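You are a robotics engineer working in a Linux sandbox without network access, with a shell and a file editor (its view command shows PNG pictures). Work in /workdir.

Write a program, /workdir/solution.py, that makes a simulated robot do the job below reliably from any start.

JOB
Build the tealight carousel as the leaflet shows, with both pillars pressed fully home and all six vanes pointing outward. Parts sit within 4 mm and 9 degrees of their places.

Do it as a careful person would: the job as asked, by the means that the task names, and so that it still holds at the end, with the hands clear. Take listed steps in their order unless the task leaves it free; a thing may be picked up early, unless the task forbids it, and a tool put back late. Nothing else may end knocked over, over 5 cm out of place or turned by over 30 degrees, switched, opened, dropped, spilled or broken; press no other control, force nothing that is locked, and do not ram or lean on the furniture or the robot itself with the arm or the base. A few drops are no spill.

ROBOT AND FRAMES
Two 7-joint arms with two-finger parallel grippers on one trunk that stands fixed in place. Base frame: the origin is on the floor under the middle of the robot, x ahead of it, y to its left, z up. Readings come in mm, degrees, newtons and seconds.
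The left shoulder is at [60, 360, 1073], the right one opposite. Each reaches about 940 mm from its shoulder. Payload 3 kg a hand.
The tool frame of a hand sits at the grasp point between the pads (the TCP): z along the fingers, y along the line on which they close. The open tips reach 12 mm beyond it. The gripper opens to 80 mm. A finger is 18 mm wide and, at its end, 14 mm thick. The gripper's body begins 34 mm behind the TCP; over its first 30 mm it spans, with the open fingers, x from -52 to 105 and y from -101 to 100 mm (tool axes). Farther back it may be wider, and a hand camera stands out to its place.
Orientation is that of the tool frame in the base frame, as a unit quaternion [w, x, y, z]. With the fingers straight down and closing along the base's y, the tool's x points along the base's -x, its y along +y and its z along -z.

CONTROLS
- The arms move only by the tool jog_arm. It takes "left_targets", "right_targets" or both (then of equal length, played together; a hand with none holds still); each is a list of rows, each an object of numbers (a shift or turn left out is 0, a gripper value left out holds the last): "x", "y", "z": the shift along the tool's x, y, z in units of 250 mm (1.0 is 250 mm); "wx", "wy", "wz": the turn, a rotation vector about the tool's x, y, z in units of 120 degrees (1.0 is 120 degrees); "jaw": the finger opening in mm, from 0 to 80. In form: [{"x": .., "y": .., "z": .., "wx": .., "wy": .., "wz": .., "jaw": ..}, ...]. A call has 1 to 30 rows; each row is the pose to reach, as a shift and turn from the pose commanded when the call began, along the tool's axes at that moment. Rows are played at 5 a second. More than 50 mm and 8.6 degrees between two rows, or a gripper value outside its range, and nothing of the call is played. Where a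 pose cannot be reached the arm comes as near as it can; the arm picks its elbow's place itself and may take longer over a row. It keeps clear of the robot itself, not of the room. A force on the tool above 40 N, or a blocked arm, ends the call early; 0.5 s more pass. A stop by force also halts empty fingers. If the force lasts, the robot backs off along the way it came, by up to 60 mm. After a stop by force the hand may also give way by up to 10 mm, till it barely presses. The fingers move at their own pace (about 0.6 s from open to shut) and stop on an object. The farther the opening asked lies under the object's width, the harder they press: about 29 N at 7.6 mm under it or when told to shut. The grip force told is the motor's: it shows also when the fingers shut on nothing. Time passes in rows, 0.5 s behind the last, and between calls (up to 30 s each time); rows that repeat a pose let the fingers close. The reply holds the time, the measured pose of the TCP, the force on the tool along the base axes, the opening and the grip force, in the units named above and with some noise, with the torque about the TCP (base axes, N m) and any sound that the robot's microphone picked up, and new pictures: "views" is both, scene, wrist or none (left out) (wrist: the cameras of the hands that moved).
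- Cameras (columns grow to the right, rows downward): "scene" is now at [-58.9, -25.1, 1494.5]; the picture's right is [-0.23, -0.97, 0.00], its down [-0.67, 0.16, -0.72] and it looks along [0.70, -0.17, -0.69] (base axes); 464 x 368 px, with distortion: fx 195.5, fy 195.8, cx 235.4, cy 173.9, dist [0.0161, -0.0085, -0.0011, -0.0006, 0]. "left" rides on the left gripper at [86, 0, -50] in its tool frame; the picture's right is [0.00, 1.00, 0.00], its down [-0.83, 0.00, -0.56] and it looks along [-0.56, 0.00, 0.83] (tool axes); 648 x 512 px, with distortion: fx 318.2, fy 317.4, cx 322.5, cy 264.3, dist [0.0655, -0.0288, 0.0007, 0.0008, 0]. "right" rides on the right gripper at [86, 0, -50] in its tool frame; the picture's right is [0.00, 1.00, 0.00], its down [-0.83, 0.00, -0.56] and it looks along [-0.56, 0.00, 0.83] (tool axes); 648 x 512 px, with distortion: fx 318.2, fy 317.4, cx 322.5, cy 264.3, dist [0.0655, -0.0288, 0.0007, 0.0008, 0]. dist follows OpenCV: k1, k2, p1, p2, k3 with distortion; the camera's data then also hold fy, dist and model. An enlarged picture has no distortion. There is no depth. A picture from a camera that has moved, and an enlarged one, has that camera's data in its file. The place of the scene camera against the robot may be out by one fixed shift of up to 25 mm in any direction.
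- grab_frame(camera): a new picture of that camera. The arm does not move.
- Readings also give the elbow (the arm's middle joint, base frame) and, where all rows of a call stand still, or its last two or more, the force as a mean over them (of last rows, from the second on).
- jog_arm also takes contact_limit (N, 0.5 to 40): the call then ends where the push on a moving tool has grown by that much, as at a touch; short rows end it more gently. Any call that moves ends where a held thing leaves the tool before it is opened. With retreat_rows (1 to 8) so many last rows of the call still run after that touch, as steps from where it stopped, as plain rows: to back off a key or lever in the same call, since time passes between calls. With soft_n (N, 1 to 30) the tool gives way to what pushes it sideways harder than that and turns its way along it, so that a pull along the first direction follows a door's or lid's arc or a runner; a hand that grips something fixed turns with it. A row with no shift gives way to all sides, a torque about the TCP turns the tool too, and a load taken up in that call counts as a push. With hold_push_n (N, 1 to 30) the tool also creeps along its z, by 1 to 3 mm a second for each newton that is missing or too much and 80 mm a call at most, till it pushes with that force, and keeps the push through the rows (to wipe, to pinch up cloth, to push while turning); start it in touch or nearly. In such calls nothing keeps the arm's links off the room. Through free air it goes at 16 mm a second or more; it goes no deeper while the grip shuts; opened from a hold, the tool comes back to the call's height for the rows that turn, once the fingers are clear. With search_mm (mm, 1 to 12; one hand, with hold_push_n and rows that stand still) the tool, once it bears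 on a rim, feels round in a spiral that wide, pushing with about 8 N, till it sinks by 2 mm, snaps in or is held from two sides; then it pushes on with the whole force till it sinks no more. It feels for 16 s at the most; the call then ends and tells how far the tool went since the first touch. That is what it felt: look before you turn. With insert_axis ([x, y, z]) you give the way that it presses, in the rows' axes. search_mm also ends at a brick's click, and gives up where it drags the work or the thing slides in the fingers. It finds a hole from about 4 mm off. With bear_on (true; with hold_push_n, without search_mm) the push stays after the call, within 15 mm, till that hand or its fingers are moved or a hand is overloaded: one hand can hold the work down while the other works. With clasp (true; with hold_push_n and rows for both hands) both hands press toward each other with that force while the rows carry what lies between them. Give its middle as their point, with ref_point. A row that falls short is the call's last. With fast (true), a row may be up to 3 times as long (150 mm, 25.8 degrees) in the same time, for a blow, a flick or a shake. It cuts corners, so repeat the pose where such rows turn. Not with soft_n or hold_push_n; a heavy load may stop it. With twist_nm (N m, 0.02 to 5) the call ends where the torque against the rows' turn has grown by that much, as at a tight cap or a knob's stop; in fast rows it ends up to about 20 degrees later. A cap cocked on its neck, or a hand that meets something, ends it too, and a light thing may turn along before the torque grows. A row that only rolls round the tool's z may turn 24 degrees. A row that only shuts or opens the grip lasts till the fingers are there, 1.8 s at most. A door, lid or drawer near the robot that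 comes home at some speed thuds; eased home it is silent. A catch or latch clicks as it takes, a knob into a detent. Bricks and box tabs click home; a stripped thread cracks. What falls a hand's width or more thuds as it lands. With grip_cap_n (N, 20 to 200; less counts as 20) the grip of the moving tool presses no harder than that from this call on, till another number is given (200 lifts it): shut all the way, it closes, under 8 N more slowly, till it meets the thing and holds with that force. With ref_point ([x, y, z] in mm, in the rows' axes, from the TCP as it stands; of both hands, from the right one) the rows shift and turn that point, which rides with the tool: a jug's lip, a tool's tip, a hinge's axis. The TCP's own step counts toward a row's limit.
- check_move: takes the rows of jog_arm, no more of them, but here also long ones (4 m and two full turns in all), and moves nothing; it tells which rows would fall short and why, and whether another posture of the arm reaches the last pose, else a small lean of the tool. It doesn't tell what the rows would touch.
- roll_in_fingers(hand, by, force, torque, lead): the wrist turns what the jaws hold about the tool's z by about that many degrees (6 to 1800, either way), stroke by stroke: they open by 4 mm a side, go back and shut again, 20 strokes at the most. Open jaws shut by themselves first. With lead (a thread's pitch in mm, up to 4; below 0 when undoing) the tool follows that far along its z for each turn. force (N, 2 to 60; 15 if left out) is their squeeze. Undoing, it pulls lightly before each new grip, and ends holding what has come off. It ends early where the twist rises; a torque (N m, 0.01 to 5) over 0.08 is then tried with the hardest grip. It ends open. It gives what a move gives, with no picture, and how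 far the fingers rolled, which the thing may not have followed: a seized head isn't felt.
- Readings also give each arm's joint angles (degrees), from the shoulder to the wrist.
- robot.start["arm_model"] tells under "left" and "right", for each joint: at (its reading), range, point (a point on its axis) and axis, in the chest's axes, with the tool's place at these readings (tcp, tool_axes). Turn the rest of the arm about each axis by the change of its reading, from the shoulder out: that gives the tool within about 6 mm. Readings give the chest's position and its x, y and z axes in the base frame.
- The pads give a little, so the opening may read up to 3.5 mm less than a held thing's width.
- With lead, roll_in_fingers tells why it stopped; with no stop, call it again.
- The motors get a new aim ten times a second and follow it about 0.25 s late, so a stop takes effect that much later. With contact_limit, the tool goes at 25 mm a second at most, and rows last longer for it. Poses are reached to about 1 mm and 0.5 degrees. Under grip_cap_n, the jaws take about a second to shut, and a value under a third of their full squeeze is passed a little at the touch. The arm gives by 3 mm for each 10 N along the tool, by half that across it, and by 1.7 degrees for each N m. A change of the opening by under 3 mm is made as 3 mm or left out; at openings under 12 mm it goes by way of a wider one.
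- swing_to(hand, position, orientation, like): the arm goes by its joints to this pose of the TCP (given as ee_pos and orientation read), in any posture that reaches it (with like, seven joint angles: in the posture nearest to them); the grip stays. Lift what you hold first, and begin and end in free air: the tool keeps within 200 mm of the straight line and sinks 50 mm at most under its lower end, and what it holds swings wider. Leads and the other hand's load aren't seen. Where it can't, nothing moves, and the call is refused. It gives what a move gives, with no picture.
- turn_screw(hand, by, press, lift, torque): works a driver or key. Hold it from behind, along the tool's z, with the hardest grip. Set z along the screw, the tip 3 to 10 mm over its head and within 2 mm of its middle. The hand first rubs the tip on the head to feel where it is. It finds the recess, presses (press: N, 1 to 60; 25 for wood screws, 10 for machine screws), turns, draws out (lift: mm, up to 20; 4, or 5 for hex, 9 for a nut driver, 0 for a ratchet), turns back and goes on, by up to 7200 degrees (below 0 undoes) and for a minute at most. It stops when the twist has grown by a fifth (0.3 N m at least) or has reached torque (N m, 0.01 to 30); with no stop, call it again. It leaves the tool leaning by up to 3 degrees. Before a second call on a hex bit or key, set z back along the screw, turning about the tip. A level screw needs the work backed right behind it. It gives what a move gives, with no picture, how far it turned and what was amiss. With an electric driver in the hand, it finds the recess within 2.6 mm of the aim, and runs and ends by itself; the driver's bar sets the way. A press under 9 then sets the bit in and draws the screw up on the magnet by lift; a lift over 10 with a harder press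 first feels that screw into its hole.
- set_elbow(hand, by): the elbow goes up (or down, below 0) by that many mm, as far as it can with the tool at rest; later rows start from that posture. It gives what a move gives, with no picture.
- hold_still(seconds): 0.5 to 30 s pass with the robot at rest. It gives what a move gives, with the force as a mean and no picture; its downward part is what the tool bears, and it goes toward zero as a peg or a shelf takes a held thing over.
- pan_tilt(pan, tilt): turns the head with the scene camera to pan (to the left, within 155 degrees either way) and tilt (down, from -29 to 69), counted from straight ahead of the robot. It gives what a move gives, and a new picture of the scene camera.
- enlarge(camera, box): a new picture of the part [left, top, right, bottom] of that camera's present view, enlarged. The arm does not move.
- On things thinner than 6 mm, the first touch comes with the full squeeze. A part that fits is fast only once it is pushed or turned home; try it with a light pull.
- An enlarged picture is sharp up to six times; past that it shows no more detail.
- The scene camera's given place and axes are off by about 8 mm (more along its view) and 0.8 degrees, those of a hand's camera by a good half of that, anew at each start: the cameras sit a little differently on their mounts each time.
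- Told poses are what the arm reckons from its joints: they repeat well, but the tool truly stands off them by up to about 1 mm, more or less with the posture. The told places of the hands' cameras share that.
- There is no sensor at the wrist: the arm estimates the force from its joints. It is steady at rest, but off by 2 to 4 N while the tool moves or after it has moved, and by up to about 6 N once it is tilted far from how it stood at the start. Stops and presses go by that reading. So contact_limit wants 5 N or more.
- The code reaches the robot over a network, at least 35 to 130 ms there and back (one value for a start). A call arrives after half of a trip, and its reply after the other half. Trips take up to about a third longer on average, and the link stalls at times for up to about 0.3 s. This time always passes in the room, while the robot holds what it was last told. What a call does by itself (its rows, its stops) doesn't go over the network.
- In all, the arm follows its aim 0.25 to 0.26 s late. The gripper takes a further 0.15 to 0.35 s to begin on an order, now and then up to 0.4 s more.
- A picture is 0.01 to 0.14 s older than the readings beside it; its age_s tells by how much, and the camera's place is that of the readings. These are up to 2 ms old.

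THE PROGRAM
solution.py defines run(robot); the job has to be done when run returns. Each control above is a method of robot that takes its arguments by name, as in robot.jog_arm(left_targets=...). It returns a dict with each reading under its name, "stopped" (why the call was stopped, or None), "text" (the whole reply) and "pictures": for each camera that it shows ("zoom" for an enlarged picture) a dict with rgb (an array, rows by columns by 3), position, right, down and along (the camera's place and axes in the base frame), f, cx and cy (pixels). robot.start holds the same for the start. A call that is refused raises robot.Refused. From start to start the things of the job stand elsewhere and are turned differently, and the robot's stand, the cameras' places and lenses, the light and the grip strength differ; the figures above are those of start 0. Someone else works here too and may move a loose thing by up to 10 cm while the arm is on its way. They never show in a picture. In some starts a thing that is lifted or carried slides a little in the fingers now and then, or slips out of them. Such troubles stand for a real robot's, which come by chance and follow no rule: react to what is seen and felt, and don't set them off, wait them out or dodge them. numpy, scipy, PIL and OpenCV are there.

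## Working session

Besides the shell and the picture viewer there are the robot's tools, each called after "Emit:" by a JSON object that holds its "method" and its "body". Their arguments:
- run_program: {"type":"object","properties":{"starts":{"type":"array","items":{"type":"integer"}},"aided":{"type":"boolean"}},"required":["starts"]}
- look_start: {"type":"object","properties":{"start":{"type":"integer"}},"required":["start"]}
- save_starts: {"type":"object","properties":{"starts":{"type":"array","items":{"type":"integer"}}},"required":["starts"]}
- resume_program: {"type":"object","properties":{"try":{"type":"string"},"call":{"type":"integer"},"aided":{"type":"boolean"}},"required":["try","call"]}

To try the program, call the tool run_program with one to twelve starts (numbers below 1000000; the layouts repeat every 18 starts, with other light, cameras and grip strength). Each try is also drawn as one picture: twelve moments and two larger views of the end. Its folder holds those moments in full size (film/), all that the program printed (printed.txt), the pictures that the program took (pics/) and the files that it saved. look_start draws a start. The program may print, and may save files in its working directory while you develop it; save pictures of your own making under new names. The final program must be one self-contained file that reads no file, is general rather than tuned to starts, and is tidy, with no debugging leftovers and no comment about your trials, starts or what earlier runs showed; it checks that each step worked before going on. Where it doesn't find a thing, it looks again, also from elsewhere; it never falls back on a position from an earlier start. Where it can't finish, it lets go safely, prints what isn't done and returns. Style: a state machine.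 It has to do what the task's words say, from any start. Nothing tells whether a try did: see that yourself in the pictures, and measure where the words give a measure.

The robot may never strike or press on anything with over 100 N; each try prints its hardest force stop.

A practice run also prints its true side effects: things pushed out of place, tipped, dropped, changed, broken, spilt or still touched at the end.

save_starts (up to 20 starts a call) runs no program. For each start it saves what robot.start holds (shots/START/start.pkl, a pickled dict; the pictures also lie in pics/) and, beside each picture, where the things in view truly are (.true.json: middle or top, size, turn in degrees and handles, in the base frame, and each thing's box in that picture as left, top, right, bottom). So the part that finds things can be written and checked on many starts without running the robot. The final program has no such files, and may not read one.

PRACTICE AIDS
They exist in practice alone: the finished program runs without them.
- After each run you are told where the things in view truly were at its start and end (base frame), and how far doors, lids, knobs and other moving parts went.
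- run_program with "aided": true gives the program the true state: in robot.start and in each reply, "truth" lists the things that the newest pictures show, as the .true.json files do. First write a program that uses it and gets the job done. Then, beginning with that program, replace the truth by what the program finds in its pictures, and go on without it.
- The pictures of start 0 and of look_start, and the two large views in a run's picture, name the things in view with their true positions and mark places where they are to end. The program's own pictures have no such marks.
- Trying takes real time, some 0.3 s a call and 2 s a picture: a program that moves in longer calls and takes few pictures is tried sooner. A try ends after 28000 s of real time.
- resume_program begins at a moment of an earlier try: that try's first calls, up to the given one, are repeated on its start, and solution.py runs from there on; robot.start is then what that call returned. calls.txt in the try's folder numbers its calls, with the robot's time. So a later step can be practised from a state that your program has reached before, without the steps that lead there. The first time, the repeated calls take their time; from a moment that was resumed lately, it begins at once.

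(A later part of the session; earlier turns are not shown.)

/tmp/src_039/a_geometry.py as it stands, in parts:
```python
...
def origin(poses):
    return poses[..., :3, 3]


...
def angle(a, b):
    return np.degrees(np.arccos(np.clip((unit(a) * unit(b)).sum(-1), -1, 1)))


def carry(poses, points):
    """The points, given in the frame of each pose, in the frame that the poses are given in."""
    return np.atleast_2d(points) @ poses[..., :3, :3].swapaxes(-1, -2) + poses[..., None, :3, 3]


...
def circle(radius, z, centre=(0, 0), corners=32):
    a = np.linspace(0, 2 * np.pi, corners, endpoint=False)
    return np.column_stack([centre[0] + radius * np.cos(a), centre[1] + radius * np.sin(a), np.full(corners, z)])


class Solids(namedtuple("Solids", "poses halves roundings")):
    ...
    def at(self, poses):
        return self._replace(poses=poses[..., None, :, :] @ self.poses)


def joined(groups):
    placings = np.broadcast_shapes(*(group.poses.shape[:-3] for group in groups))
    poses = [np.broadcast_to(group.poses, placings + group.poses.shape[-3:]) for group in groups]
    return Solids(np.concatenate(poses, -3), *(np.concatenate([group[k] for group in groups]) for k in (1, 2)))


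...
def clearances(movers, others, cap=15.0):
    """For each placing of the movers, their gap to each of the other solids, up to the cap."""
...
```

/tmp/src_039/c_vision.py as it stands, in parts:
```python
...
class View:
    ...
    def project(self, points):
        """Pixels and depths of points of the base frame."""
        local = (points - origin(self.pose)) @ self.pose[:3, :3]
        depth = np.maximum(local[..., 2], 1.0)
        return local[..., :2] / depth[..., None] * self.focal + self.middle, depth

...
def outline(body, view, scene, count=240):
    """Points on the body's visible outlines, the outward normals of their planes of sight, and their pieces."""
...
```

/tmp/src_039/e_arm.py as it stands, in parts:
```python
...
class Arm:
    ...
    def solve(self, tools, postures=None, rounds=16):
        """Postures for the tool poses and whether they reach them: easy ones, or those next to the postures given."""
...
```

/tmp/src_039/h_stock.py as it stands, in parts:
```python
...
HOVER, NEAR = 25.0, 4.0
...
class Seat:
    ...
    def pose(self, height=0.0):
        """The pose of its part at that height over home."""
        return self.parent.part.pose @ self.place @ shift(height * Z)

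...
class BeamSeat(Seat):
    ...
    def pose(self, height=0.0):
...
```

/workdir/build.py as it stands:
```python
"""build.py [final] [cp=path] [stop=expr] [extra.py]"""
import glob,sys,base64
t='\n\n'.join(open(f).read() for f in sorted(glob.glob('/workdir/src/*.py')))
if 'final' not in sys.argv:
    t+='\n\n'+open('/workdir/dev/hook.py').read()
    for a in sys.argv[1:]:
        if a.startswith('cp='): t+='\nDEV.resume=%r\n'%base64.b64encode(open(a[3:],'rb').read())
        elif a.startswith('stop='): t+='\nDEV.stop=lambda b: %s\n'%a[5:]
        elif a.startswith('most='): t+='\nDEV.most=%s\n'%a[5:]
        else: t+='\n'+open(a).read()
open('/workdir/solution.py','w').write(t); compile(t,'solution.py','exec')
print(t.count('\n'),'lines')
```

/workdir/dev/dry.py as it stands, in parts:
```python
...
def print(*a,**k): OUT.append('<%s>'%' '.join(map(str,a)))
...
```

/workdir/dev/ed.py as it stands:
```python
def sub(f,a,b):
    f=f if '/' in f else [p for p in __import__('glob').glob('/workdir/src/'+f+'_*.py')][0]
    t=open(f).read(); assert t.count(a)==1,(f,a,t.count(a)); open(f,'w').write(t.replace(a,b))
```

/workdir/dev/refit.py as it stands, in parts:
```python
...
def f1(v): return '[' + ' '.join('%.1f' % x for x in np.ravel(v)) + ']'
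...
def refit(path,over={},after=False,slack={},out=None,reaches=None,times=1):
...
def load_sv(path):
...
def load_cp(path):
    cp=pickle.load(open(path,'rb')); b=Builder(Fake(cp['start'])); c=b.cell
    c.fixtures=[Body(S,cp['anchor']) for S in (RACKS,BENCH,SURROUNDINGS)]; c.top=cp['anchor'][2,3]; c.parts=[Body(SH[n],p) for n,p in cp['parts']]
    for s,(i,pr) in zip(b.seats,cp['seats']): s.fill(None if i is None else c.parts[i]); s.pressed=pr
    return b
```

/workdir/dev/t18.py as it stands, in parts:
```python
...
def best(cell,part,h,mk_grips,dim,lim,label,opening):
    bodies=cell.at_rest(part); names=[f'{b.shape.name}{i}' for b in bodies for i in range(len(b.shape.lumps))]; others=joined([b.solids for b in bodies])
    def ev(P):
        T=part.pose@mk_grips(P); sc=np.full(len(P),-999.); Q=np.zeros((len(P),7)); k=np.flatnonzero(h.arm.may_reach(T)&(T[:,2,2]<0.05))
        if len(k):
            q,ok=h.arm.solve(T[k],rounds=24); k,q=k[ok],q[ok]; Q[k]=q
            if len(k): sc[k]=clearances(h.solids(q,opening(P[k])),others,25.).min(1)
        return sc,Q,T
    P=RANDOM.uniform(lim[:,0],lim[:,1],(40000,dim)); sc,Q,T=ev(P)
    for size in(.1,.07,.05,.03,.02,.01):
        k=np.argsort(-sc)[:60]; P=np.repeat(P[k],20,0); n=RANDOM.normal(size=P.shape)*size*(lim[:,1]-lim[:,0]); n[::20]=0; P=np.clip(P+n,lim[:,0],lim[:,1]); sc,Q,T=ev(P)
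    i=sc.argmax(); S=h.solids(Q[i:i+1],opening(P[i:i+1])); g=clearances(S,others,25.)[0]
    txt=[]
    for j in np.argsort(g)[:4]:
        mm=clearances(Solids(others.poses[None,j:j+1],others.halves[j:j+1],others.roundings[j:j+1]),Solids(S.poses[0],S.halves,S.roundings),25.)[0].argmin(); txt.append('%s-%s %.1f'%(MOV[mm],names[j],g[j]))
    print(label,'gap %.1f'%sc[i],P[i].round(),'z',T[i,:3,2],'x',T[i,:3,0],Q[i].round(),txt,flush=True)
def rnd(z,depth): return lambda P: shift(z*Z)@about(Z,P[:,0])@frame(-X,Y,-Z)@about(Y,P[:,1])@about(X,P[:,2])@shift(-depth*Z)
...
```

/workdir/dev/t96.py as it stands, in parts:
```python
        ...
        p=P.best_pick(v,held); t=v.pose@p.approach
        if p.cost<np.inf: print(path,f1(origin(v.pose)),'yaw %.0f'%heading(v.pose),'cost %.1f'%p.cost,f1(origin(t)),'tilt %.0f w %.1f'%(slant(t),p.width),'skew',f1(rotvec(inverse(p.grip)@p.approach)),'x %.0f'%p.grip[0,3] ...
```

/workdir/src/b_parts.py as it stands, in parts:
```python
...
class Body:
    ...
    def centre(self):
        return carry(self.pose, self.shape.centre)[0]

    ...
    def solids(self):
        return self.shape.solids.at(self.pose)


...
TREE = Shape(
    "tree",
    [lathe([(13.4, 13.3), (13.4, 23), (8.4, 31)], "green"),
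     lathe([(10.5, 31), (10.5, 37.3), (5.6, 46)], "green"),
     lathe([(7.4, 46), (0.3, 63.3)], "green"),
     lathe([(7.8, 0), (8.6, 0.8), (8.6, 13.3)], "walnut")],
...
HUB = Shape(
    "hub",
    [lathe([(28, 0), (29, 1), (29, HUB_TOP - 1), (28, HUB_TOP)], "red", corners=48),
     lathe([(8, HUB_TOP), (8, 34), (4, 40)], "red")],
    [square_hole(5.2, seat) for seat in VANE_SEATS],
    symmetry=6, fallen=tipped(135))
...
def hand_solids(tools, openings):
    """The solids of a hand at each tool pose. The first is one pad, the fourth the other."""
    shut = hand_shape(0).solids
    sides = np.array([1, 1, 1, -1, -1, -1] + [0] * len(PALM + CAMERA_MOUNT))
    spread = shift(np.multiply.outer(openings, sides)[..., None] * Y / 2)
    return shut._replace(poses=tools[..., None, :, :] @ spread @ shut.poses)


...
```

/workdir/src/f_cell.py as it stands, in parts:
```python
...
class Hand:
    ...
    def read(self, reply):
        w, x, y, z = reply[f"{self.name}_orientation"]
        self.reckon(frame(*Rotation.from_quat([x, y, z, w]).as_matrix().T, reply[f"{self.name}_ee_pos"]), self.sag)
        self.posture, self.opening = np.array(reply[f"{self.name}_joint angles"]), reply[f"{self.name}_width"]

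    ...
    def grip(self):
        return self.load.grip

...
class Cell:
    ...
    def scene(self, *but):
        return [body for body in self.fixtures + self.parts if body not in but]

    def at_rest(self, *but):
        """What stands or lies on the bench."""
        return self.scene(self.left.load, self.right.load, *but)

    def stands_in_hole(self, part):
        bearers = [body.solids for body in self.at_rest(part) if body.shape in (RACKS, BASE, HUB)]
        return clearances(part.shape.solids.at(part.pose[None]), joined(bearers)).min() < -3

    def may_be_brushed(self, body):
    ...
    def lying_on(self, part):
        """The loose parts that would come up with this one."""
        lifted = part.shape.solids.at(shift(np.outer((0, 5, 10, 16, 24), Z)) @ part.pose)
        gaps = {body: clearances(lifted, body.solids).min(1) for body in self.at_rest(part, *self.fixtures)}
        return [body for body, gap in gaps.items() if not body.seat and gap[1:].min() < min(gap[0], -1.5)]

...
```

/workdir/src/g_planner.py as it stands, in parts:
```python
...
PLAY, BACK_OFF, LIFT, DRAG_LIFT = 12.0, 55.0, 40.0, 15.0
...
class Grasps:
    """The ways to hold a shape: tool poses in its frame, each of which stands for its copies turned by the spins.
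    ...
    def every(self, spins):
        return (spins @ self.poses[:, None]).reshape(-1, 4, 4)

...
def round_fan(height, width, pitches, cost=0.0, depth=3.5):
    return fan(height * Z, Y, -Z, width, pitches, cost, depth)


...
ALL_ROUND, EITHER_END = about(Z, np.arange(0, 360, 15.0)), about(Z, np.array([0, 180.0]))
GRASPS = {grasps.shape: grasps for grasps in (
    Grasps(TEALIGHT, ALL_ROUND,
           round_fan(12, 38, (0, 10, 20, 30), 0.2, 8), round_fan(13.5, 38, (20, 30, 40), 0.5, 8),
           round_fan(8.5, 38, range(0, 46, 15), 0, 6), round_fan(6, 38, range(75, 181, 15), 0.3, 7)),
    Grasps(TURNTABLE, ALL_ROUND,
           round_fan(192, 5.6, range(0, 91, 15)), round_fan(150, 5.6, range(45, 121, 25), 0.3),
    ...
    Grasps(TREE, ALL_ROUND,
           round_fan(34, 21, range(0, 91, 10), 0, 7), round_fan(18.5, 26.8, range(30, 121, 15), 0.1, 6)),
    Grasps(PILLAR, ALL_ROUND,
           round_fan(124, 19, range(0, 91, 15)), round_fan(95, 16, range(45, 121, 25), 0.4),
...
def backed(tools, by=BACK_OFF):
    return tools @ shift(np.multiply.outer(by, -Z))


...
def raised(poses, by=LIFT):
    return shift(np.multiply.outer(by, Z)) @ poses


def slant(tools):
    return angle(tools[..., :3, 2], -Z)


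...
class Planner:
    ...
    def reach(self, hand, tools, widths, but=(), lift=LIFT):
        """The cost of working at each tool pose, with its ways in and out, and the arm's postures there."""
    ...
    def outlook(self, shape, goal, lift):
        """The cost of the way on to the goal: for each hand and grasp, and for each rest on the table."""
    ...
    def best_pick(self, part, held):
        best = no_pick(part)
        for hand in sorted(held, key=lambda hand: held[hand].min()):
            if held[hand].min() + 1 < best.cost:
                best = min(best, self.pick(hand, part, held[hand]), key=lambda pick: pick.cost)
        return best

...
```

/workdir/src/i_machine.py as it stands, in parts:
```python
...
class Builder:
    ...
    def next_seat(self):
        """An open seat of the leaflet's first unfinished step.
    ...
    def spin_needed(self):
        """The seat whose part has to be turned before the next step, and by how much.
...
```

View /workdir/runs/045_start118/film.png

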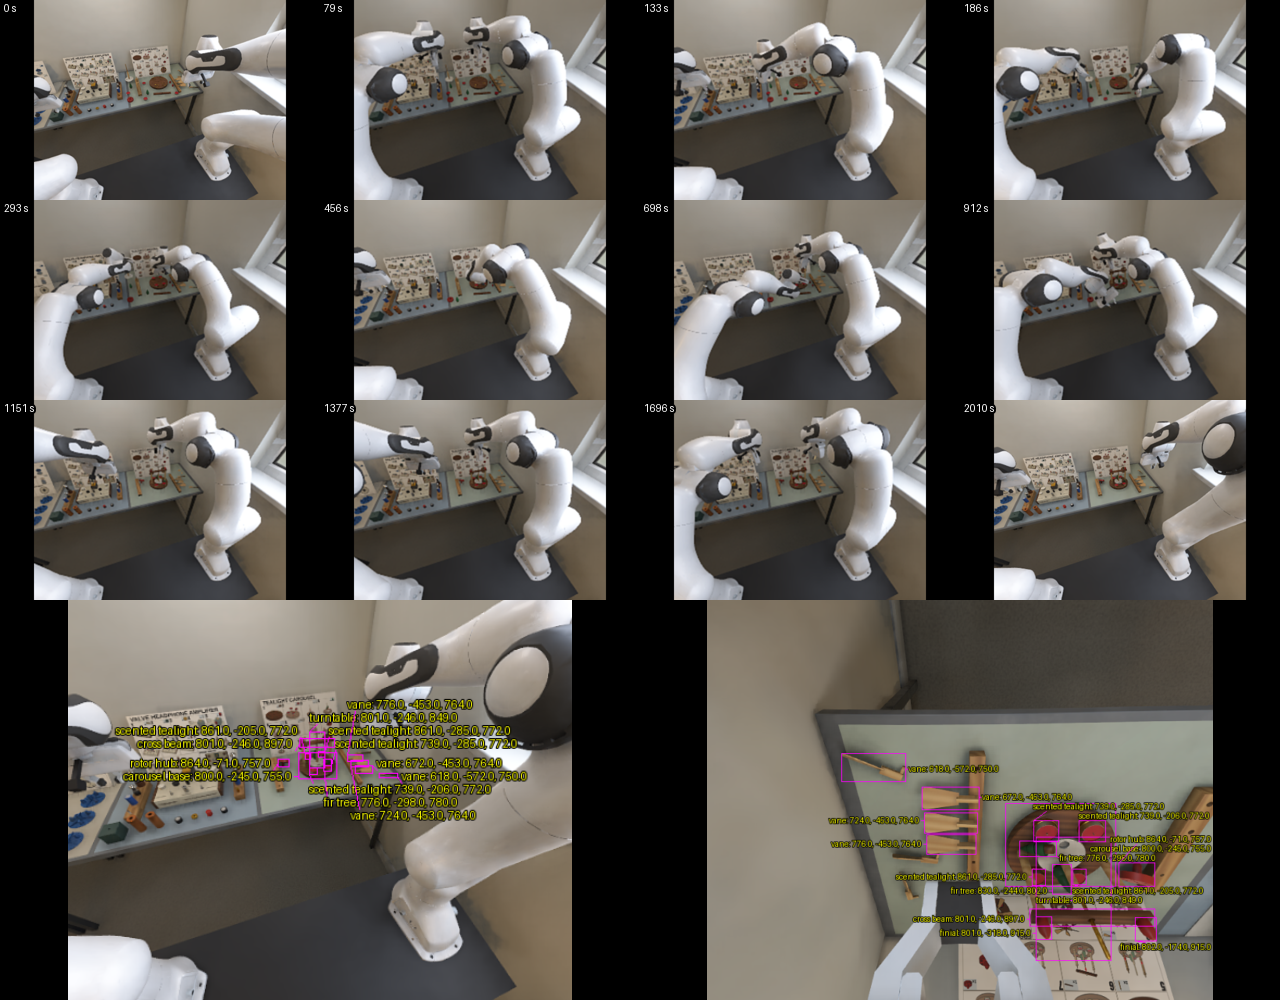

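```bash
cd /workdir && python3 dev/lg.py 045_start103 396 410 | cut -c1-170; python3 dev/lg.py 045_start119 458 470| cut -c1-170; for f in runs/0[234]*/log.txt; do awk -v f=$f '/APPROACH/{a=$5} /^ *[0-9]+ +[0-9]+s (INSERT|HAND_OVER|PUT_DOWN|APPROACH|SPIN)/{st=$3; n=$1} /held thing left/{print f, a, st, $1-n, $0}' $f; done | sed 's/STOP jog_arm stopped//; s/the held thing left the tool//' | cut -c6-120; sed -n 215,345p src/i_machine.py
```

```text
== 045_start103
396 slide right off [-0.8 0.1 -5.2 0 0 0] F [-0.8 0 2.5] [1.0 -0.2 0.5]
399 m056 base 0.83 [0.1 -0.1 0 0 0 0] | pill 0.94 [-0.7 0.2 0.5 0.3 0.1 0] misfit [0.4 4.5 0.1] drift [-0.4 -1.5 -0.9]
399 PRESS 
403 sag right tool [1.5 -1.2 0.8 0.2 0.2 0.5] there [0.8 -0.3 0.9]
405 SOUND jog_arm heard: snap
405 STOP jog_arm stopped in row 4 (right hand): the force on the tool passed its limit at 40 N (the readings are from after the
407 LEG left 3 apart 32 [46.9 53.2 -8.3 78.6 -33.4 6.2 52.3] [46.1 69.0 -10.8 59.7 -17.0 -0.1 21.8] off [-5.0 0.1 6.3 -2.8 -20.6 2.4 14.1] [-0.3 -0.9 0 0 -0.1 -0.1]
410 sag left tool [-0.9 -0.9 -0.2 -0.2 0 0.3] there [-0.7 -0.8 0]
== 045_start119
460 m057 base 0.80 [-0.3 0.1 -0.1 0 0 -0.1] | pill 0.93 [-0.9 -0.1 0.2 0 0.4 -0.2] misfit [0.3 4.3 0.3] drift [-0.1 -1.7 -0.4]
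460 PRESS 
464 sag right tool [0.9 -0.8 1.1 0.2 0.3 0.3] there [-0.2 -0.2 1.2]
466 SOUND jog_arm heard: snap
466 STOP jog_arm stopped in row 4 (right hand): the force on the tool passed its limit at 40 N (the readings are from after the
470 sag left tool [-1.2 -0.2 -1.9 -0.3 -0.3 0] there [-0.6 -0.7 -0.6]
026_start6/log.txt tree PUT_DOWN 3 209  334s     in row 9 (left hand): 
033_start37/log.txt vane APPROACH 11 637 1051s     in row 4 (right hand): 
037_start78/log.txt beam INSERT 1 417  647s     in row 4 (right hand): 
038_start83/log.txt beam APPROACH 10 544  954s     in row 6 (right hand): 
038_start87/log.txt pillar APPROACH 10 376  608s     in row 7 (right hand): 
045_start113/log.txt beam APPROACH 8 501  796s     in row 4 (right hand): 
045_start118/log.txt beam APPROACH 10 453  726s     in row 5 (right hand): 
045_start118/log.txt hub INSERT 1 618  997s     in row 11 (right hand): 
        sight = unit((origin(seat.pose()) - origin(cell.other(hand).camera)) * (1, 1, 0))
        offsets = np.array(TRIALS) @ (sight, np.cross(Z, sight))
        for gate, goal in zip(seat.gates, [gate + NEAR for gate in seat.gates[1:]] + [-0.8]):
            if not any(passes(gate, goal, offset) for offset in offsets):
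                cell.slide(hand, tool_at(seat.depth + HOVER))
                raise Mishap(f"the {seat.shape.name} won't go in")
        return self.release

    def release(self):
        hand, seat, part = self.hand, self.seat, self.hand.load
        self.let_go(hand)
        if part.shape is not PILLAR:
            part.pose = raised(part.pose, -seat.misfit(part.pose)[1]) @ about(Y, VANE_DROOP * (part.shape is VANE))
        self.measure_seat(part, 0.0)
        if not seat.holds(part):
            raise Mishap(f"the {seat.shape.name} doesn't sit right")
        seat.fill(part)
        return self.choose

    def press(self):
        """Presses the pillar home with a fingertip on its pin."""
        cell, seat = self.cell, self.seat
        pick = self.planner.poke(seat.part, (PILLAR_HEIGHT + PIN_HEIGHT) * Z)
        if pick.cost >= BLOCKED:
            raise Mishap("there is no way to get at the top of the pillar")
        hand = self.hand = pick.hand
        cell.set_jaws(hand, 0)
        self.go_near(hand, backed(seat.part.pose @ pick.approach), pick.posture)
        self.stock.register(hand)
        cell.slide_freely(hand, backed(seat.part.pose @ pick.approach, 3.0), 8.0, contact_limit=TOUCH)
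        cell.press_down(hand, PRESS, np.zeros(3), 20)
        seat.part.pose = seat.pose(np.clip(seat.misfit(hand.tool @ inverse(pick.grip))[1], 0, seat.depth))
        cell.slide(hand, backed(hand.tool))
        self.post_observer(hand, hand.posture)
        self.measure_seat(seat.part, 0.0)
        seat.pressed = seat.misfit(seat.part.pose)[1] < 0.8
        self.inspected = False
        return self.choose

    def spin(self):
        """Turns the turntable or the hub on its axis, and takes up the play by which the hub leans aside."""
        cell, (seat, degrees) = self.cell, self.spin_needed()
        part, aside = seat.part, self.aside(seat)
        self.spins[seat] += 1
        degrees, pick = min(((way, self.planner.spin(part, *SPIN_GRIPS[part.shape], way))
                             for way in {degrees, degrees - 360 * np.sign(degrees) * (abs(degrees) > 120)}),
                            key=lambda option: option[1].cost)
        if pick.cost >= BLOCKED:
            raise Mishap(f"there is no way to turn the {part.shape.name}")
        hand = self.hand = pick.hand
        cell.set_jaws(hand, pick.width + PLAY)
        self.go_near(hand, backed(part.pose @ pick.grip), pick.posture)
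        self.stock.register(hand)
        points = around(carry(part.pose, HUB_TOP * Z)[0], 50)
        self.stock.measure({part: BUILT_IN[part.shape]}, [hand], np.vstack([points, origin(part.pose @ pick.grip)]))
        self.close_on(hand, part, pick.grip, pick.width)
        turned = part.pose @ about(Z, np.linspace(0, degrees, int(abs(degrees) / 7) + 3))
        if cell.jog(hand, turned @ inverse(part.pose) @ hand.tool):
            raise Mishap(f"the {part.shape.name} won't turn")
        part.move_to(turned[-1])
        if length(aside) > MOST_ASIDE / 2:
            cell.slide(hand, shift(-aside - SPINDLE_PLAY * unit(aside)) @ hand.tool, 1.0, contact_limit=TOUCH)
            part.move_to(shift(-aside) @ part.pose)
        self.open_and_leave(hand)
        self.stock.measure({part: BUILT_IN[part.shape]}, [hand], points)
        self.inspected = False
        return self.choose

    def recover(self):
        """Gets the hands out of whatever they were in the middle of."""
        cell = self.cell
        for hand in cell.hands:
            if not hand.load and cell.gap(hand) < PLAY / 2 + 2:
                self.open_and_leave(hand)
        for hand in cell.hands * 4:
            if cell.gap(hand) < PLAY / 2:
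                cell.slide(hand, raised(hand.tool, 20.0), 5.0, contact_limit=2 * TOUCH)
        for hand in cell.hands:
            if hand.load and not self.sees_load(hand) and self.finds_stop(hand):
                return self.put_down
        return self.survey

    def finish(self):
        for hand in self.cell.hands:
            try:
                if hand.load and self.finds_stop(hand):
                    self.put_down()
                self.cell.park(hand)
            except Exception as mishap:
                print(f"While clearing the hands: {mishap}.")
        missing = [seat.shape.name for seat in self.seats if not seat.done]
        print("Not in place: " + ", ".join(missing) + "." if missing else "The carousel is built.")

    # What the states share

    def next_seat(self):
        """An open seat of the leaflet's first unfinished step.

        Of the trees' seats it is the nearer one, of the vanes' the one that least overhangs the way to the loose vanes.
        """
        seats = [seat for seat in self.seats if not seat.done]
        seats = [seat for seat in seats if seat.shape is seats[0].shape]
        spots = [part.centre - 60 * X for part in self.cell.at_rest() if part.shape is VANE and not part.seat]

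        def drawback(seat):
            if seat.shape is VANE:
                return sum(np.exp(-length((carry(seat.pose(), 80 * X)[0] - spot)[:2]) / 60) for spot in spots)
            return seat.pose()[0, 3] if seat.shape is TREE else 0

        return min(seats, key=drawback, default=None)

    def spin_needed(self):
        """The seat whose part has to be turned before the next step, and by how much.

        A tree's hole has to face the robot. Before the hub goes on and at the end, the leaflet's picture counts.
        """
        shape = self.seat.shape if self.seat else None
        if shape not in (TREE, HUB, None):
            return None
        seat = self.seat.parent if shape else self.seats[-1].parent
        stations = np.arange(0, 360, 90 if shape is TREE else 360 / seat.shape.symmetry)
        degrees = (heading(inverse(seat.part.pose) @ seat.pose()) + stations + 180) % 360 - 180
        costs = (seat.part.pose @ about(Z, degrees) @ self.seat.place)[:, 0, 3] if shape is TREE else np.abs(degrees)
        amiss = abs(degrees[costs.argmin()]) > (15 if shape is TREE else 3) or length(self.aside(seat)) > MOST_ASIDE
        return (seat, degrees[costs.argmin()]) if amiss and self.spins[seat] < MOST_SPINS else None

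    def aside(self, seat):
        """How far the hub, if it is the seat's part, is off the axis of the base."""
        return (seat.part.centre - self.seats[0].part.centre) * (1, 1, 0) * (seat.shape is HUB)

    def finds_clearing(self, parts):
```

```bash
cd /workdir && ls runs/045_start118/{sv,cp}* | tr '\n' ' '; cat > dev/t98.py <<'E'
exec(open('/workdir/dev/refit.py').read())
b,views=load_sv('runs/045_start118/sv688.pkl'); c=b.cell
trees=[p for p in c.parts if p.shape in (TREE,HUB)]
for t in trees: print(t.shape.name,f1(origin(t.pose)),f1(t.centre),t.pose[:3,2].round(2))
ims=[]
t=[p for p in trees if not p.seat and p.shape is TREE][0]
for v in views:
    uv=v.project(t.centre[None])[0][0]
    if not (20<uv[0]<628 and 20<uv[1]<492): continue
    s=4; M=np.array([[s,0,200-s*uv[0]],[0,s,200-s*uv[1]]]); im=cv2.warpAffine(np.clip(v.rgb[...,::-1]*1.4,0,255).astype('u1'),M,(400,400))
    pts=outline(t,v,c.scene(),120)[0]
    if len(pts):
        for x,y in v.project(carry(t.pose,pts))[0]@M[:,:2]+M[:,2]: cv2.circle(im,(int(x),int(y)),1,(255,255,0),-1)
    ims.append(im[::-1,::-1])
ims+=[ims[0]*0]*(-len(ims)%4); cv2.imwrite('dev/mont.png',np.vstack([np.hstack(ims[i:i+4]) for i in range(0,len(ims),4)]))
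E
python3 dev/t98.py
```

```text
runs/045_start118/cp032.pkl runs/045_start118/cp062.pkl runs/045_start118/cp1022.pkl runs/045_start118/cp103.pkl runs/045_start118/cp1056.pkl runs/045_start118/cp1091.pkl runs/045_start118/cp142.pkl runs/045_start118/cp181.pkl runs/045_start118/cp232.pkl runs/045_start118/cp247.pkl runs/045_start118/cp272.pkl runs/045_start118/cp307.pkl runs/045_start118/cp321.pkl runs/045_start118/cp358.pkl runs/045_start118/cp389.pkl runs/045_start118/cp400.pkl runs/045_start118/cp431.pkl runs/045_start118/cp443.pkl runs/045_start118/cp484.pkl runs/045_start118/cp526.pkl runs/045_start118/cp532.pkl runs/045_start118/cp574.pkl runs/045_start118/cp605.pkl runs/045_start118/cp652.pkl runs/045_start118/cp688.pkl runs/045_start118/cp719.pkl runs/045_start118/cp753.pkl runs/045_start118/cp791.pkl runs/045_start118/cp823.pkl runs/045_start118/cp857.pkl runs/045_start118/cp889.pkl runs/045_start118/cp926.pkl runs/045_start118/cp958.pkl runs/045_start118/cp989.pkl runs/045_start118/sv032.pkl runs/045_start118/sv1022.pkl runs/045_start118/sv1056.pkl runs/045_start118/sv1091.pkl runs/045_start118/sv484.pkl runs/045_start118/sv652.pkl runs/045_start118/sv688.pkl runs/045_start118/sv719.pkl runs/045_start118/sv753.pkl runs/045_start118/sv791.pkl runs/045_start118/sv823.pkl runs/045_start118/sv857.pkl runs/045_start118/sv889.pkl runs/045_start118/sv926.pkl runs/045_start118/sv958.pkl runs/045_start118/sv989.pkl tree [831.0 -243.3 770.5] [831.3 -243.6 802.2] [ 0. -0.  1.]
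hub [878.2 -76.2 771.8] [865.4 -70.9 757.5] [-0.6  0.3 -0.7]
tree [762.8 -273.4 795.0] [776.6 -297.6 780.1] [ 0.4 -0.8 -0.5]
```

View /workdir/dev/mont.png

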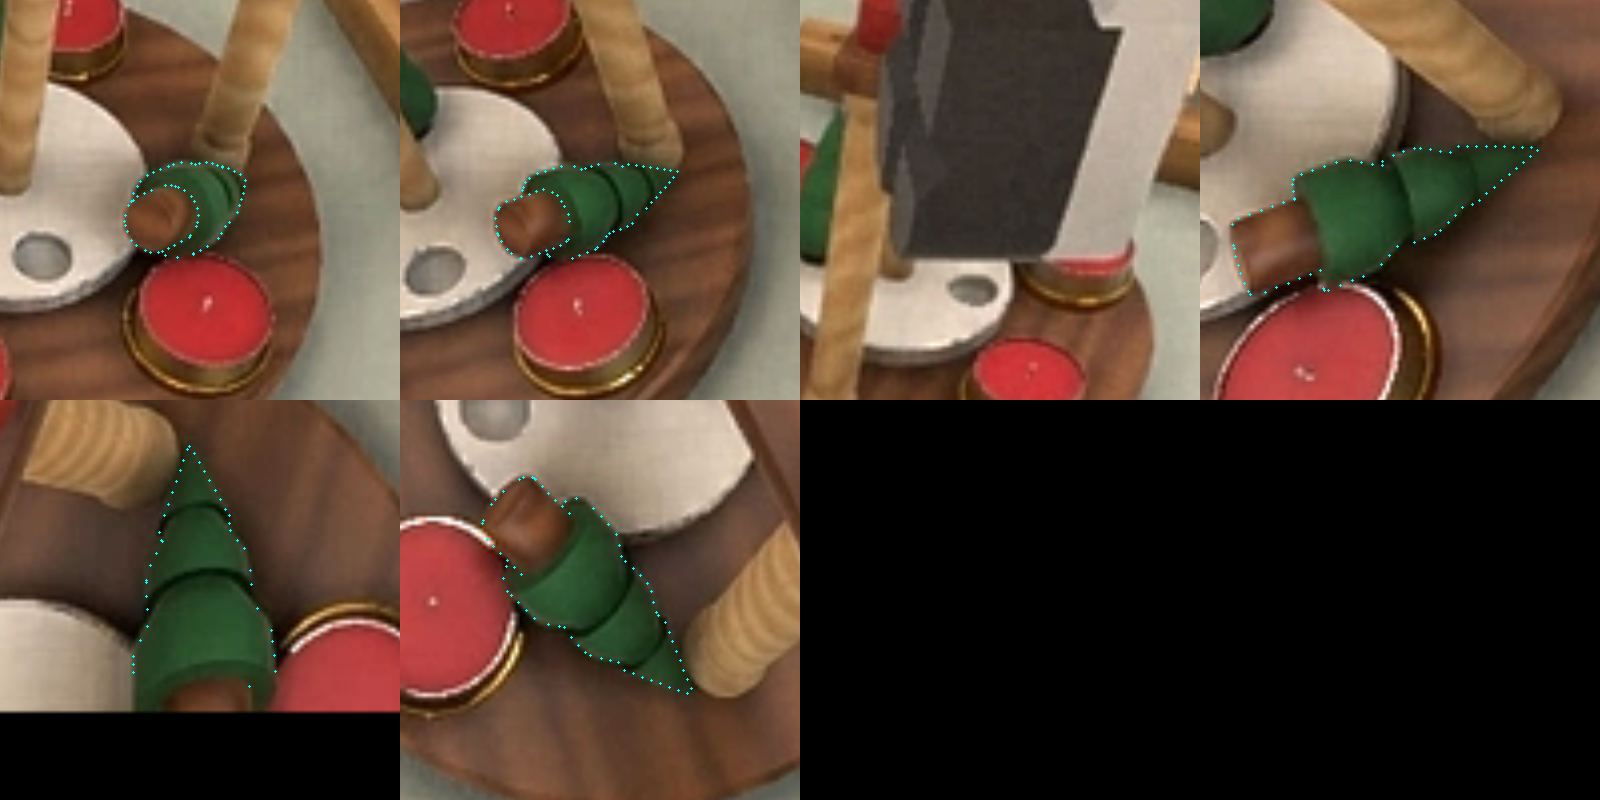

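```bash
cd /workdir && cat > dev/t99.py <<'E'
exec(open('/workdir/dev/refit.py').read())
import time
def test(tag):
    b=load_cp('runs/045_start118/cp688.pkl'); c=b.cell; P=b.planner; seat=b.seat=b.next_seat()
    print(tag,'seat',seat.shape.name,f1(origin(seat.pose())),'spin',b.spin_needed())
    held,lying=P.outlook(TREE,seat.pose(),seat.depth+HOVER); g=GRASPS[TREE]
    for h in c.hands: print(h.name,f1(held[h]))
    print('lying',lying)
    t=[p for p in c.parts if p.shape is TREE and not p.seat][0]
    for hd in (held,{h:0*held[h].clip(0,1) for h in held}):
        p=P.best_pick(t,hd)
        if p.cost<np.inf: T=t.pose@p.approach; print('pick',p.hand.name,'%.1f'%p.cost,f1(origin(T)),'slant %.0f'%slant(T),p.width,f1(p.skew),'pitch %.0f'%angle(p.grip[:3,2],-Z))
        else: print('none')
test('now')
GRASPS[TREE]=Grasps(TREE, ALL_ROUND, round_fan(34, 21, range(0, 91, 10), 0, 7), round_fan(18.5, 26.8, range(30, 121, 15), 0.1, 6), round_fan(18.5, 26.8, range(135, 181, 15), 1.0, 6), round_fan(6, 17.2, range(90, 181, 15), 2.0, 6))
test('more')
E
python3 dev/t99.py
```

```text
now seat tree [771.5 -245.7 770.5] spin None
left [4.8 4.8 4.9 4.9 5.0 5.0 5.1 5.1 5.2 5.3 11.9 11.9 11.9 11.9 12.0 12.0 12.5 12.6 124.7 125.1 5.3 12.3 13.4 13.4 126.6 124.6 109.2 110.5 5.3 5.3 5.2 5.2]
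right [4.8 4.8 4.9 4.9 5.0 5.0 5.1 5.1 5.2 1.7 8.8 3.1 1.7 8.9 8.9 8.9 9.4 9.5 122.4 122.0 5.3 9.2 10.3 10.3 126.6 124.6 112.7 110.5 10.5 8.3 9.6 8.3]
lying [2.3]
pick right 135.9 [779.7 -306.5 783.9] slant 56 21.0 [9.2 0.0 0.0] pitch 63
pick right 127.1 [780.0 -306.9 784.2] slant 56 21.0 [11.4 0.0 0.0] pitch 63
more seat tree [771.5 -245.7 770.5] spin None
left [4.8 4.8 4.9 4.9 5.0 5.0 5.1 5.1 5.2 5.3 11.9 11.9 11.9 12.0 12.0 12.0 12.5 12.6 14.0 14.0 5.3 12.3 13.3 13.4 14.1 14.4 109.2 110.5 5.3 5.3 5.2 5.2 5.2 5.2 5.2 5.2 5.2 5.2 5.2 5.2 5.3 5.3 5.3 5.2 5.2 5.2 5.2 5.2 5.2 5.2 5.2 5.2 5.2 5.2]
right [4.8 4.8 4.9 4.9 5.0 5.0 5.1 5.1 5.2 1.8 8.8 3.1 1.7 8.9 8.9 8.9 9.4 9.5 10.7 10.7 5.3 9.2 9.8 10.3 10.7 11.3 112.7 110.5 10.5 8.3 9.6 8.3 8.4 8.4 8.6 8.6 8.9 8.9 8.9 8.9 8.5 8.5 8.3 8.3 8.3 8.3 8.4 8.4 8.6 8.6 8.7 8.7 8.9 8.9]
lying [2.3]
pick right 138.8 [779.6 -307.4 784.6] slant 55 21.0 [3.0 0.0 0.0] pitch 65
pick right 127.0 [779.9 -306.7 784.1] slant 56 21.0 [11.4 0.0 0.0] pitch 63
```

```bash
cd /workdir && cat > dev/t100.py <<'E'
exec(open('/workdir/dev/refit.py').read())
b=load_cp('runs/045_start118/cp688.pkl'); c=b.cell; P=b.planner
t=[p for p in c.parts if p.shape is TREE and not p.seat][0]; print('racked',c.stands_in_hole(t), 'lying on',c.lying_on(t))
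bodies=c.at_rest(t); others=joined([x.solids for x in bodies]); names=[x.shape.name for x in bodies for l in x.shape.lumps]
MOV=['pad','fing','root']*2+['palm','nub','link7','pilot','cam','stalk']
for fanned in (round_fan(6, 17.2, range(45, 181, 15), 2.0, 6), round_fan(18.5, 26.8, range(30, 181, 15), 1.0, 6),round_fan(34, 21, range(0, 181, 10), 0, 7)):
    g=Grasps(TREE,ALL_ROUND,fanned); tools=t.pose@g.every(g.spins); w=np.repeat(g.widths,len(g.spins))
    print('---',len(g.poses),sorted(set(angle(g.poses[:,:3,2],-Z).round())))
    gaps=clearances(hand_solids(tools,w+PLAY),others)
    for h in c.hands:
        q,ok=h.arm.solve(tools); costs,_=P.reach(h,tools,w,[t])
        for i in np.argsort(-np.where(ok,gaps.min(1),-99))[:3]:
            print(h.name,'gap %.1f'%gaps[i].min(),names[gaps[i].argmin()],'ik',ok[i],'cost %.1f'%costs[i],'z',tools[i,:3,2].round(2),'y',tools[i,:3,1].round(2),'pitch %.0f'%angle(tools[i,:3,2],-t.pose[:3,2]),
              [('%.1f %s'%(G.min(),names[G.argmin()])) for G in (clearances(hand_solids(W[None],w[i:i+1]+PLAY),others)[0] for W in (backed(tools[i],18),backed(tools[i]),raised(tools[i],20),raised(tools[i])))])
E
python3 dev/t100.py
```

```text
racked True lying on []
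--- 20 [np.float64(45.0), np.float64(60.0), np.float64(75.0), np.float64(90.0), np.float64(105.0), np.float64(120.0), np.float64(135.0), np.float64(150.0), np.float64(165.0), np.float64(180.0)]
left gap -36.4 bench ik False cost inf z [-0.5  0.8 -0.3] y [-0.8 -0.5  0.1] pitch 45 ['-31.1 bench', '-24.0 racks', '-27.8 pillar', '-27.8 pillar']
left gap -37.0 bench ik False cost inf z [-0.4  0.9 -0.3] y [-0.9 -0.4 -0.1] pitch 45 ['-31.9 bench', '-24.5 racks', '-26.0 pillar', '-26.1 pillar']
left gap -37.4 bench ik False cost inf z [-0.2  0.9 -0.2] y [-0.9 -0.3 -0.4] pitch 45 ['-33.1 bench', '-24.4 racks', '-22.4 pillar', '-22.5 pillar']
right gap -11.8 tealight ik True cost 188.3 z [ 0.7  0.2 -0.7] y [ 0.7 -0.1  0.7] pitch 120 ['-3.7 beam', '15.0 racks', '-7.6 beam', '-1.3 finial']
right gap -11.9 beam ik True cost 166.2 z [ 0.7 -0.1 -0.7] y [ 0.7 -0.1  0.7] pitch 135 ['-1.6 beam', '15.0 racks', '-5.8 beam', '8.0 beam']
right gap -11.9 beam ik True cost inf z [ 0.7 -0.1 -0.7] y [-0.7  0.1 -0.7] pitch 135 ['-1.6 beam', '15.0 racks', '-5.8 beam', '8.0 beam']
--- 20 [np.float64(45.0), np.float64(60.0), np.float64(75.0), np.float64(90.0), np.float64(105.0), np.float64(120.0), np.float64(135.0), np.float64(150.0), np.float64(165.0), np.float64(180.0)]
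left gap -42.0 bench ik False cost inf z [-0.5  0.8 -0.3] y [-0.8 -0.5  0.1] pitch 45 ['-37.0 bench', '-26.1 bench', '-22.2 bench', '-16.8 pillar']
left gap -42.9 bench ik False cost inf z [-0.4  0.9 -0.3] y [-0.9 -0.4 -0.1] pitch 45 ['-37.7 bench', '-27.1 bench', '-22.9 bench', '-15.1 pillar']
left gap -43.2 bench ik False cost inf z [-0.2  0.9 -0.2] y [-0.9 -0.3 -0.4] pitch 45 ['-39.0 bench', '-30.2 bench', '-23.2 bench', '-11.7 pillar']
right gap -14.0 beam ik True cost inf z [ 0.1  0.  -1. ] y [-0.9 -0.4 -0.1] pitch 120 ['-32.0 beam', '-16.9 beam', '-33.8 beam', '-32.4 beam']
right gap -14.0 beam ik True cost inf z [ 0.1  0.  -1. ] y [0.9 0.4 0.1] pitch 120 ['-32.0 beam', '-16.9 beam', '-33.8 beam', '-32.4 beam']
right gap -14.5 turntable ik True cost inf z [-0.1 -0.1 -1. ] y [-0.8 -0.5  0.1] pitch 120 ['-22.8 beam', '-26.6 beam', '-24.8 beam', '-41.6 beam']
--- 38 [np.float64(0.0), np.float64(10.0), np.float64(20.0), np.float64(30.0), np.float64(40.0), np.float64(50.0), np.float64(60.0), np.float64(70.0), np.float64(80.0), np.float64(90.0), np.float64(100.0), np.float64(110.0), np.float64(120.0), np.float64(130.0), np.float64(140.0), np.float64(150.0), np.float64(160.0), np.float64(170.0), np.float64(180.0)]
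left gap -65.3 bench ik False cost inf z [-0.4  0.8  0.5] y [-0.8 -0.5  0.1] pitch 0 ['-56.9 bench', '-59.4 bench', '-85.3 bench', '-89.6 bench']
left gap -65.3 bench ik False cost inf z [-0.4  0.8  0.5] y [-0.9 -0.4 -0.1] pitch 0 ['-56.9 bench', '-66.6 bench', '-85.3 bench', '-89.6 bench']
left gap -77.0 bench ik False cost inf z [-0.4  0.8  0.5] y [-0.9 -0.3 -0.4] pitch 0 ['-75.6 bench', '-87.5 bench', '-85.3 bench', '-89.6 bench']
right gap -11.4 pillar ik True cost 177.5 z [-0.1  0.9 -0.5] y [0.9 0.3 0.4] pitch 60 ['-13.8 pillar', '-1.1 vane', '-11.4 pillar', '-11.4 pillar']
right gap -11.7 beam ik True cost inf z [ 0.2 -0.1 -1. ] y [0.9 0.4 0.1] pitch 130 ['-25.6 beam', '-26.9 beam', '-27.5 beam', '-41.9 beam']
right gap -12.7 tealight ik True cost inf z [ 0.7 -0.2 -0.7] y [-0.7  0.1 -0.7] pitch 140 ['-13.0 tealight', '11.4 tealight', '-24.9 beam', '-11.1 beam']
```

```bash
cd /workdir && sed -i 's/^test(.now.)/Cell.stands_in_hole=lambda c,p: False\ntest("now")/' dev/t99.py && python3 dev/t99.py | grep "pick\|none\|seat"
```

```text
now seat tree [771.5 -245.7 770.5] spin None
pick right 136.5 [780.2 -307.2 784.5] slant 56 21.0 [19.5 0.0 0.0] pitch 62
pick right 125.6 [780.2 -307.0 784.3] slant 56 21.0 [15.3 0.0 0.0] pitch 62
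more seat tree [771.5 -245.7 770.5] spin None
pick right 16.1 [766.2 -285.0 789.5] slant 58 26.8 [24.9 0.0 0.0] pitch 178
pick right 7.2 [766.2 -285.0 789.5] slant 58 26.8 [25.0 0.0 0.0] pitch 178
```

```bash
cd /workdir && python3 - <<'E'
exec(open('/workdir/dev/ed.py').read())
sub('g','''           round_fan(34, 21, range(0, 91, 10), 0, 7), round_fan(18.5, 26.8, range(30, 121, 15), 0.1, 6)),
''','''           round_fan(34, 21, range(0, 91, 10), 0, 7), round_fan(18.5, 26.8, range(30, 121, 15), 0.1, 6),
           round_fan(18.5, 26.8, range(135, 181, 15), 1.0, 6)),
''')
sub('f','''        return clearances(part.shape.solids.at(part.pose[None]), joined(bearers)).min() < -3
''','''        sunk = clearances(part.shape.solids.at(part.pose[None]), joined(bearers)).min() < -3
        return sunk and angle(part.pose[:3, 2], Z) < 25
''')
E
grep -n "stands_in_hole" src/*.py; python3 build.py cp=runs/045_start118/cp652.pkl most=4 'stop=sum(s.part is not None for s in b.seats)>14'
```

```text
src/f_cell.py:130:    def stands_in_hole(self, part):
src/g_planner.py:241:        plain, racked = grasps.every(grasps.spins), self.cell.stands_in_hole(part)
src/g_planner.py:287:        asides = np.arange(-3, 3.1, 0.5) * (not cell.stands_in_hole(part))
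src/g_planner.py:408:        if part.shape not in DRAG_SPOTS or cell.stands_in_hole(part):
2802 lines
```

Emit:
{"method": "resume_program", "body": {"try": "045_start118", "call": 652}}

```text
start 118: the program ran to its end; ended at 1352 s after 152 calls; force stops 0; side effects: none; picture: runs/046_start118/film.png
truly, at the start (base frame, mm): carousel base middle [800.0, -245.0, 755.0], turned -90.0 degrees; scented tealight middle [835.0, -92.0, 748.0], turned -179.0 degrees; scented tealight middle [610.0, -64.0, 748.0], turned 151.0 degrees; scented tealight middle [732.0, 81.0, 748.0], turned -6.0 degrees; scented tealight middle [594.0, -370.0, 748.0], turned 10.0 degrees; finial middle [773.0, -368.0, 753.0], turned 64.0 degrees; fir tree middle [672.0, -98.0, 772.0], turned 117.0 degrees; finial middle [714.0, -375.0, 753.0], turned 80.0 degrees; fir tree middle [812.0, 47.0, 772.0], turned -4.0 degrees; turntable middle [931.0, 49.0, 845.0], turned 15.0 degrees; cross beam middle [638.0, -236.0, 745.0], turned -101.0 degrees; rotor hub middle [644.0, 71.0, 760.0], turned -20.0 degrees; vane middle [618.0, -572.0, 750.0], turned -119.0 degrees; vane middle [672.0, -453.0, 764.0], turned -90.0 degrees; vane middle [724.0, -453.0, 764.0], turned -90.0 degrees; vane middle [776.0, -453.0, 764.0], turned -90.0 degrees
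truly, at the end (base frame, mm): carousel base middle [800.0, -245.0, 755.0], turned -90.0 degrees; scented tealight middle [739.0, -206.0, 772.0], turned -144.0 degrees; scented tealight middle [861.0, -285.0, 772.0], turned -10.0 degrees; scented tealight middle [861.0, -205.0, 772.0], turned -35.0 degrees; scented tealight middle [739.0, -285.0, 772.0], turned -20.0 degrees; finial middle [800.0, -174.0, 915.0], turned -116.0 degrees; fir tree middle [830.0, -243.0, 802.0], turned -155.0 degrees; finial middle [800.0, -318.0, 915.0], turned 81.0 degrees; fir tree middle [775.0, -306.0, 775.0], turned -158.0 degrees; turntable middle [800.0, -246.0, 849.0], turned 94.0 degrees; cross beam middle [800.0, -246.0, 897.0], turned 90.0 degrees; rotor hub middle [864.0, -71.0, 757.0], turned 49.0 degrees; vane middle [618.0, -572.0, 750.0], turned -119.0 degrees; vane middle [672.0, -453.0, 764.0], turned -90.0 degrees; vane middle [724.0, -453.0, 764.0], turned -90.0 degrees; vane middle [776.0, -453.0, 764.0], turned -90.0 degrees
668 While in state 'grasp': the tree didn't lie in the fingers as it should.
703 While in state 'single_out': there is no way to get at a tree.
737 While in state 'single_out': there is no way to get at a tree.
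770 While in state 'single_out': there is no way to get at a tree.
804 While in state 'single_out': there is no way to get at a tree.
804 end; real 687 s, cpu 126 s, mishaps 5
```

```bash
cd /workdir && python3 dev/lg.py 046_start118 650 705 | grep -v LEG | cut -c1-200; ls runs/046_start118/m*.jpg; python3 - <<'E'
import cv2,glob,numpy as np
ims=[cv2.imread(f) for f in sorted(glob.glob('/workdir/runs/046_start118/m*.jpg'))]
cv2.imwrite('/workdir/dev/mont.png',np.hstack([cv2.resize(i,None,fx=.7,fy=.7) for i in ims]))
E
sed -n 345,400p src/i_machine.py; grep -n "IN_FINGERS\|RESTING\|^SEEN\|SEEN," src/h_stock.py | head
```

```text
== 046_start118
653 APPROACH right tree cost 16.2 at [766.0 -284.7 789.8] tilt 58 w 26.8 skew [25.0 0 0] part tilt 118
659 m083 tree 0.83 [-1.1 1.0 -0.1 -0.9 -0.4 -0.2] misfit [28.3 24.2 116.9] drift 
659 eased 2.0
664 m084 tree 0.53 [0 0 0.1 0.5 -0.4 0] misfit [34.8 59.1 139.4] drift 
665 m085 tree 0.52 [-0.2 0 0.2 -0.1 0.1 -0.1] misfit [34.8 58.8 139.3] drift 
While in state 'grasp': the tree didn't lie in the fingers as it should.
668 RECOVER 
668 SURVEY 
703 confirm: gone [('tree', '[766.7 -280.4 789.7]')] moved []
703 search tree colour 0.38 edges 0.38 doubt 0.00 [776.8 -308.0 740.3] tilt 0
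703 search tree colour 0.52 edges 0.87 doubt 0.18 [765.9 -276.9 782.6] tilt 103
703 parts 20 seated 12 top 740.2 [795.6 -24.7 740.2]
While in state 'single_out': there is no way to get at a tree.
703 RECOVER 
703 SURVEY 
runs/046_start118/m083.jpg
runs/046_start118/m084.jpg
runs/046_start118/m085.jpg
    def finds_clearing(self, parts):
        """Plans to take one of the parts out of the way, and tells whether that can be done."""
        for pick in map(self.planner.clearing, parts):
            if pick.cost < BLOCKED:
                self.plan = pick
                return True
        return False

    def finds_stop(self, hand):
        """Plans to put the hand's load down anywhere on the table, and tells whether that can be done."""
        self.hand, self.plan = hand, self.planner.stop(hand)
        return self.plan.cost < BLOCKED

    def go_near(self, hand, tool, posture):
        """Brings the tool to a pose near the one that it has in the posture."""
        self.cell.travel(hand, hand.arm.solve(tool[None], posture[None])[0][0], posture)

    def close_on(self, hand, part, approach, width):
        self.cell.slide_freely(hand, part.pose @ approach, 5.0, contact_limit=TOUCH)
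        self.cell.set_jaws(hand, 0)
        if not width - 4.5 < hand.opening < width + 3:
            raise Mishap(f"the {hand.name} fingers stand at {hand.opening:.1f} mm, not on the {part.shape.name}")

    def let_go(self, hand):
        hand.drop()
        self.open_and_leave(hand)

    def open_and_leave(self, hand):
        self.cell.set_jaws(hand, min(hand.opening + PLAY, 80))
        self.cell.slide(hand, backed(hand.tool), 8.0)

    def look_at(self, hand, part):
        if not self.sees(hand, part, RESTING):
            self.cell.parts.remove(part)
            raise Mishap(f"the {part.shape.name} is not where it was")

    def sees(self, hand, part, slack, *helpers, least=SEEN):
        """Measures the part, and tells whether the pictures bear its pose out."""
        support = self.stock.measure({part: slack}, [hand, *helpers], around(part.centre, part.shape.radius + 12))
        return support[part] > least

    def sees_load(self, hand, slack=IN_FINGERS):
        return self.sees(hand, hand.load, slack, least=WELL_SEEN) or self.sees(hand, hand.load, ASKEW_IN_FINGERS)

    def post_observer(self, hand, posture):
        """Brings the other hand's camera to where it sees the seat from the side."""
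        seat, observer = self.seat, self.cell.other(hand)
        leaving = hand.arm.solve(backed(hand.arm.forward(posture))[None], posture[None])[0][0]
        vantages = self.planner.vantage(observer, seat.sights(), seat.part, [posture, leaving])
        if not any(self.cell.try_travel(observer, vantage) for vantage in vantages):
            raise Mishap(f"the {observer.name} camera can't get a view")
        self.stock.register(observer)

    def measure_seat(self, part, height):
        """Measures the part against what bears it, with both cameras."""
        seat, hand = self.seat, self.hand
109:SURE, WELL_SEEN, SEEN = 0.8, 0.68, 0.53
112:RESTING, LET_GO = (3, 3, 0.8, 2, 2, 6), (1.5, 1.5, 1.5, 4, 4, 4)
113:IN_FINGERS, ASKEW_IN_FINGERS = (1.5, 0.4, 1.5, 0.7, 6, 0.7), (2, 1, 2, 5, 6, 3)
247:        seen = fit({part: BUILT_IN.get(part.shape, RESTING) if part.seat else RESTING}, views, self.cell.at_rest(),
```

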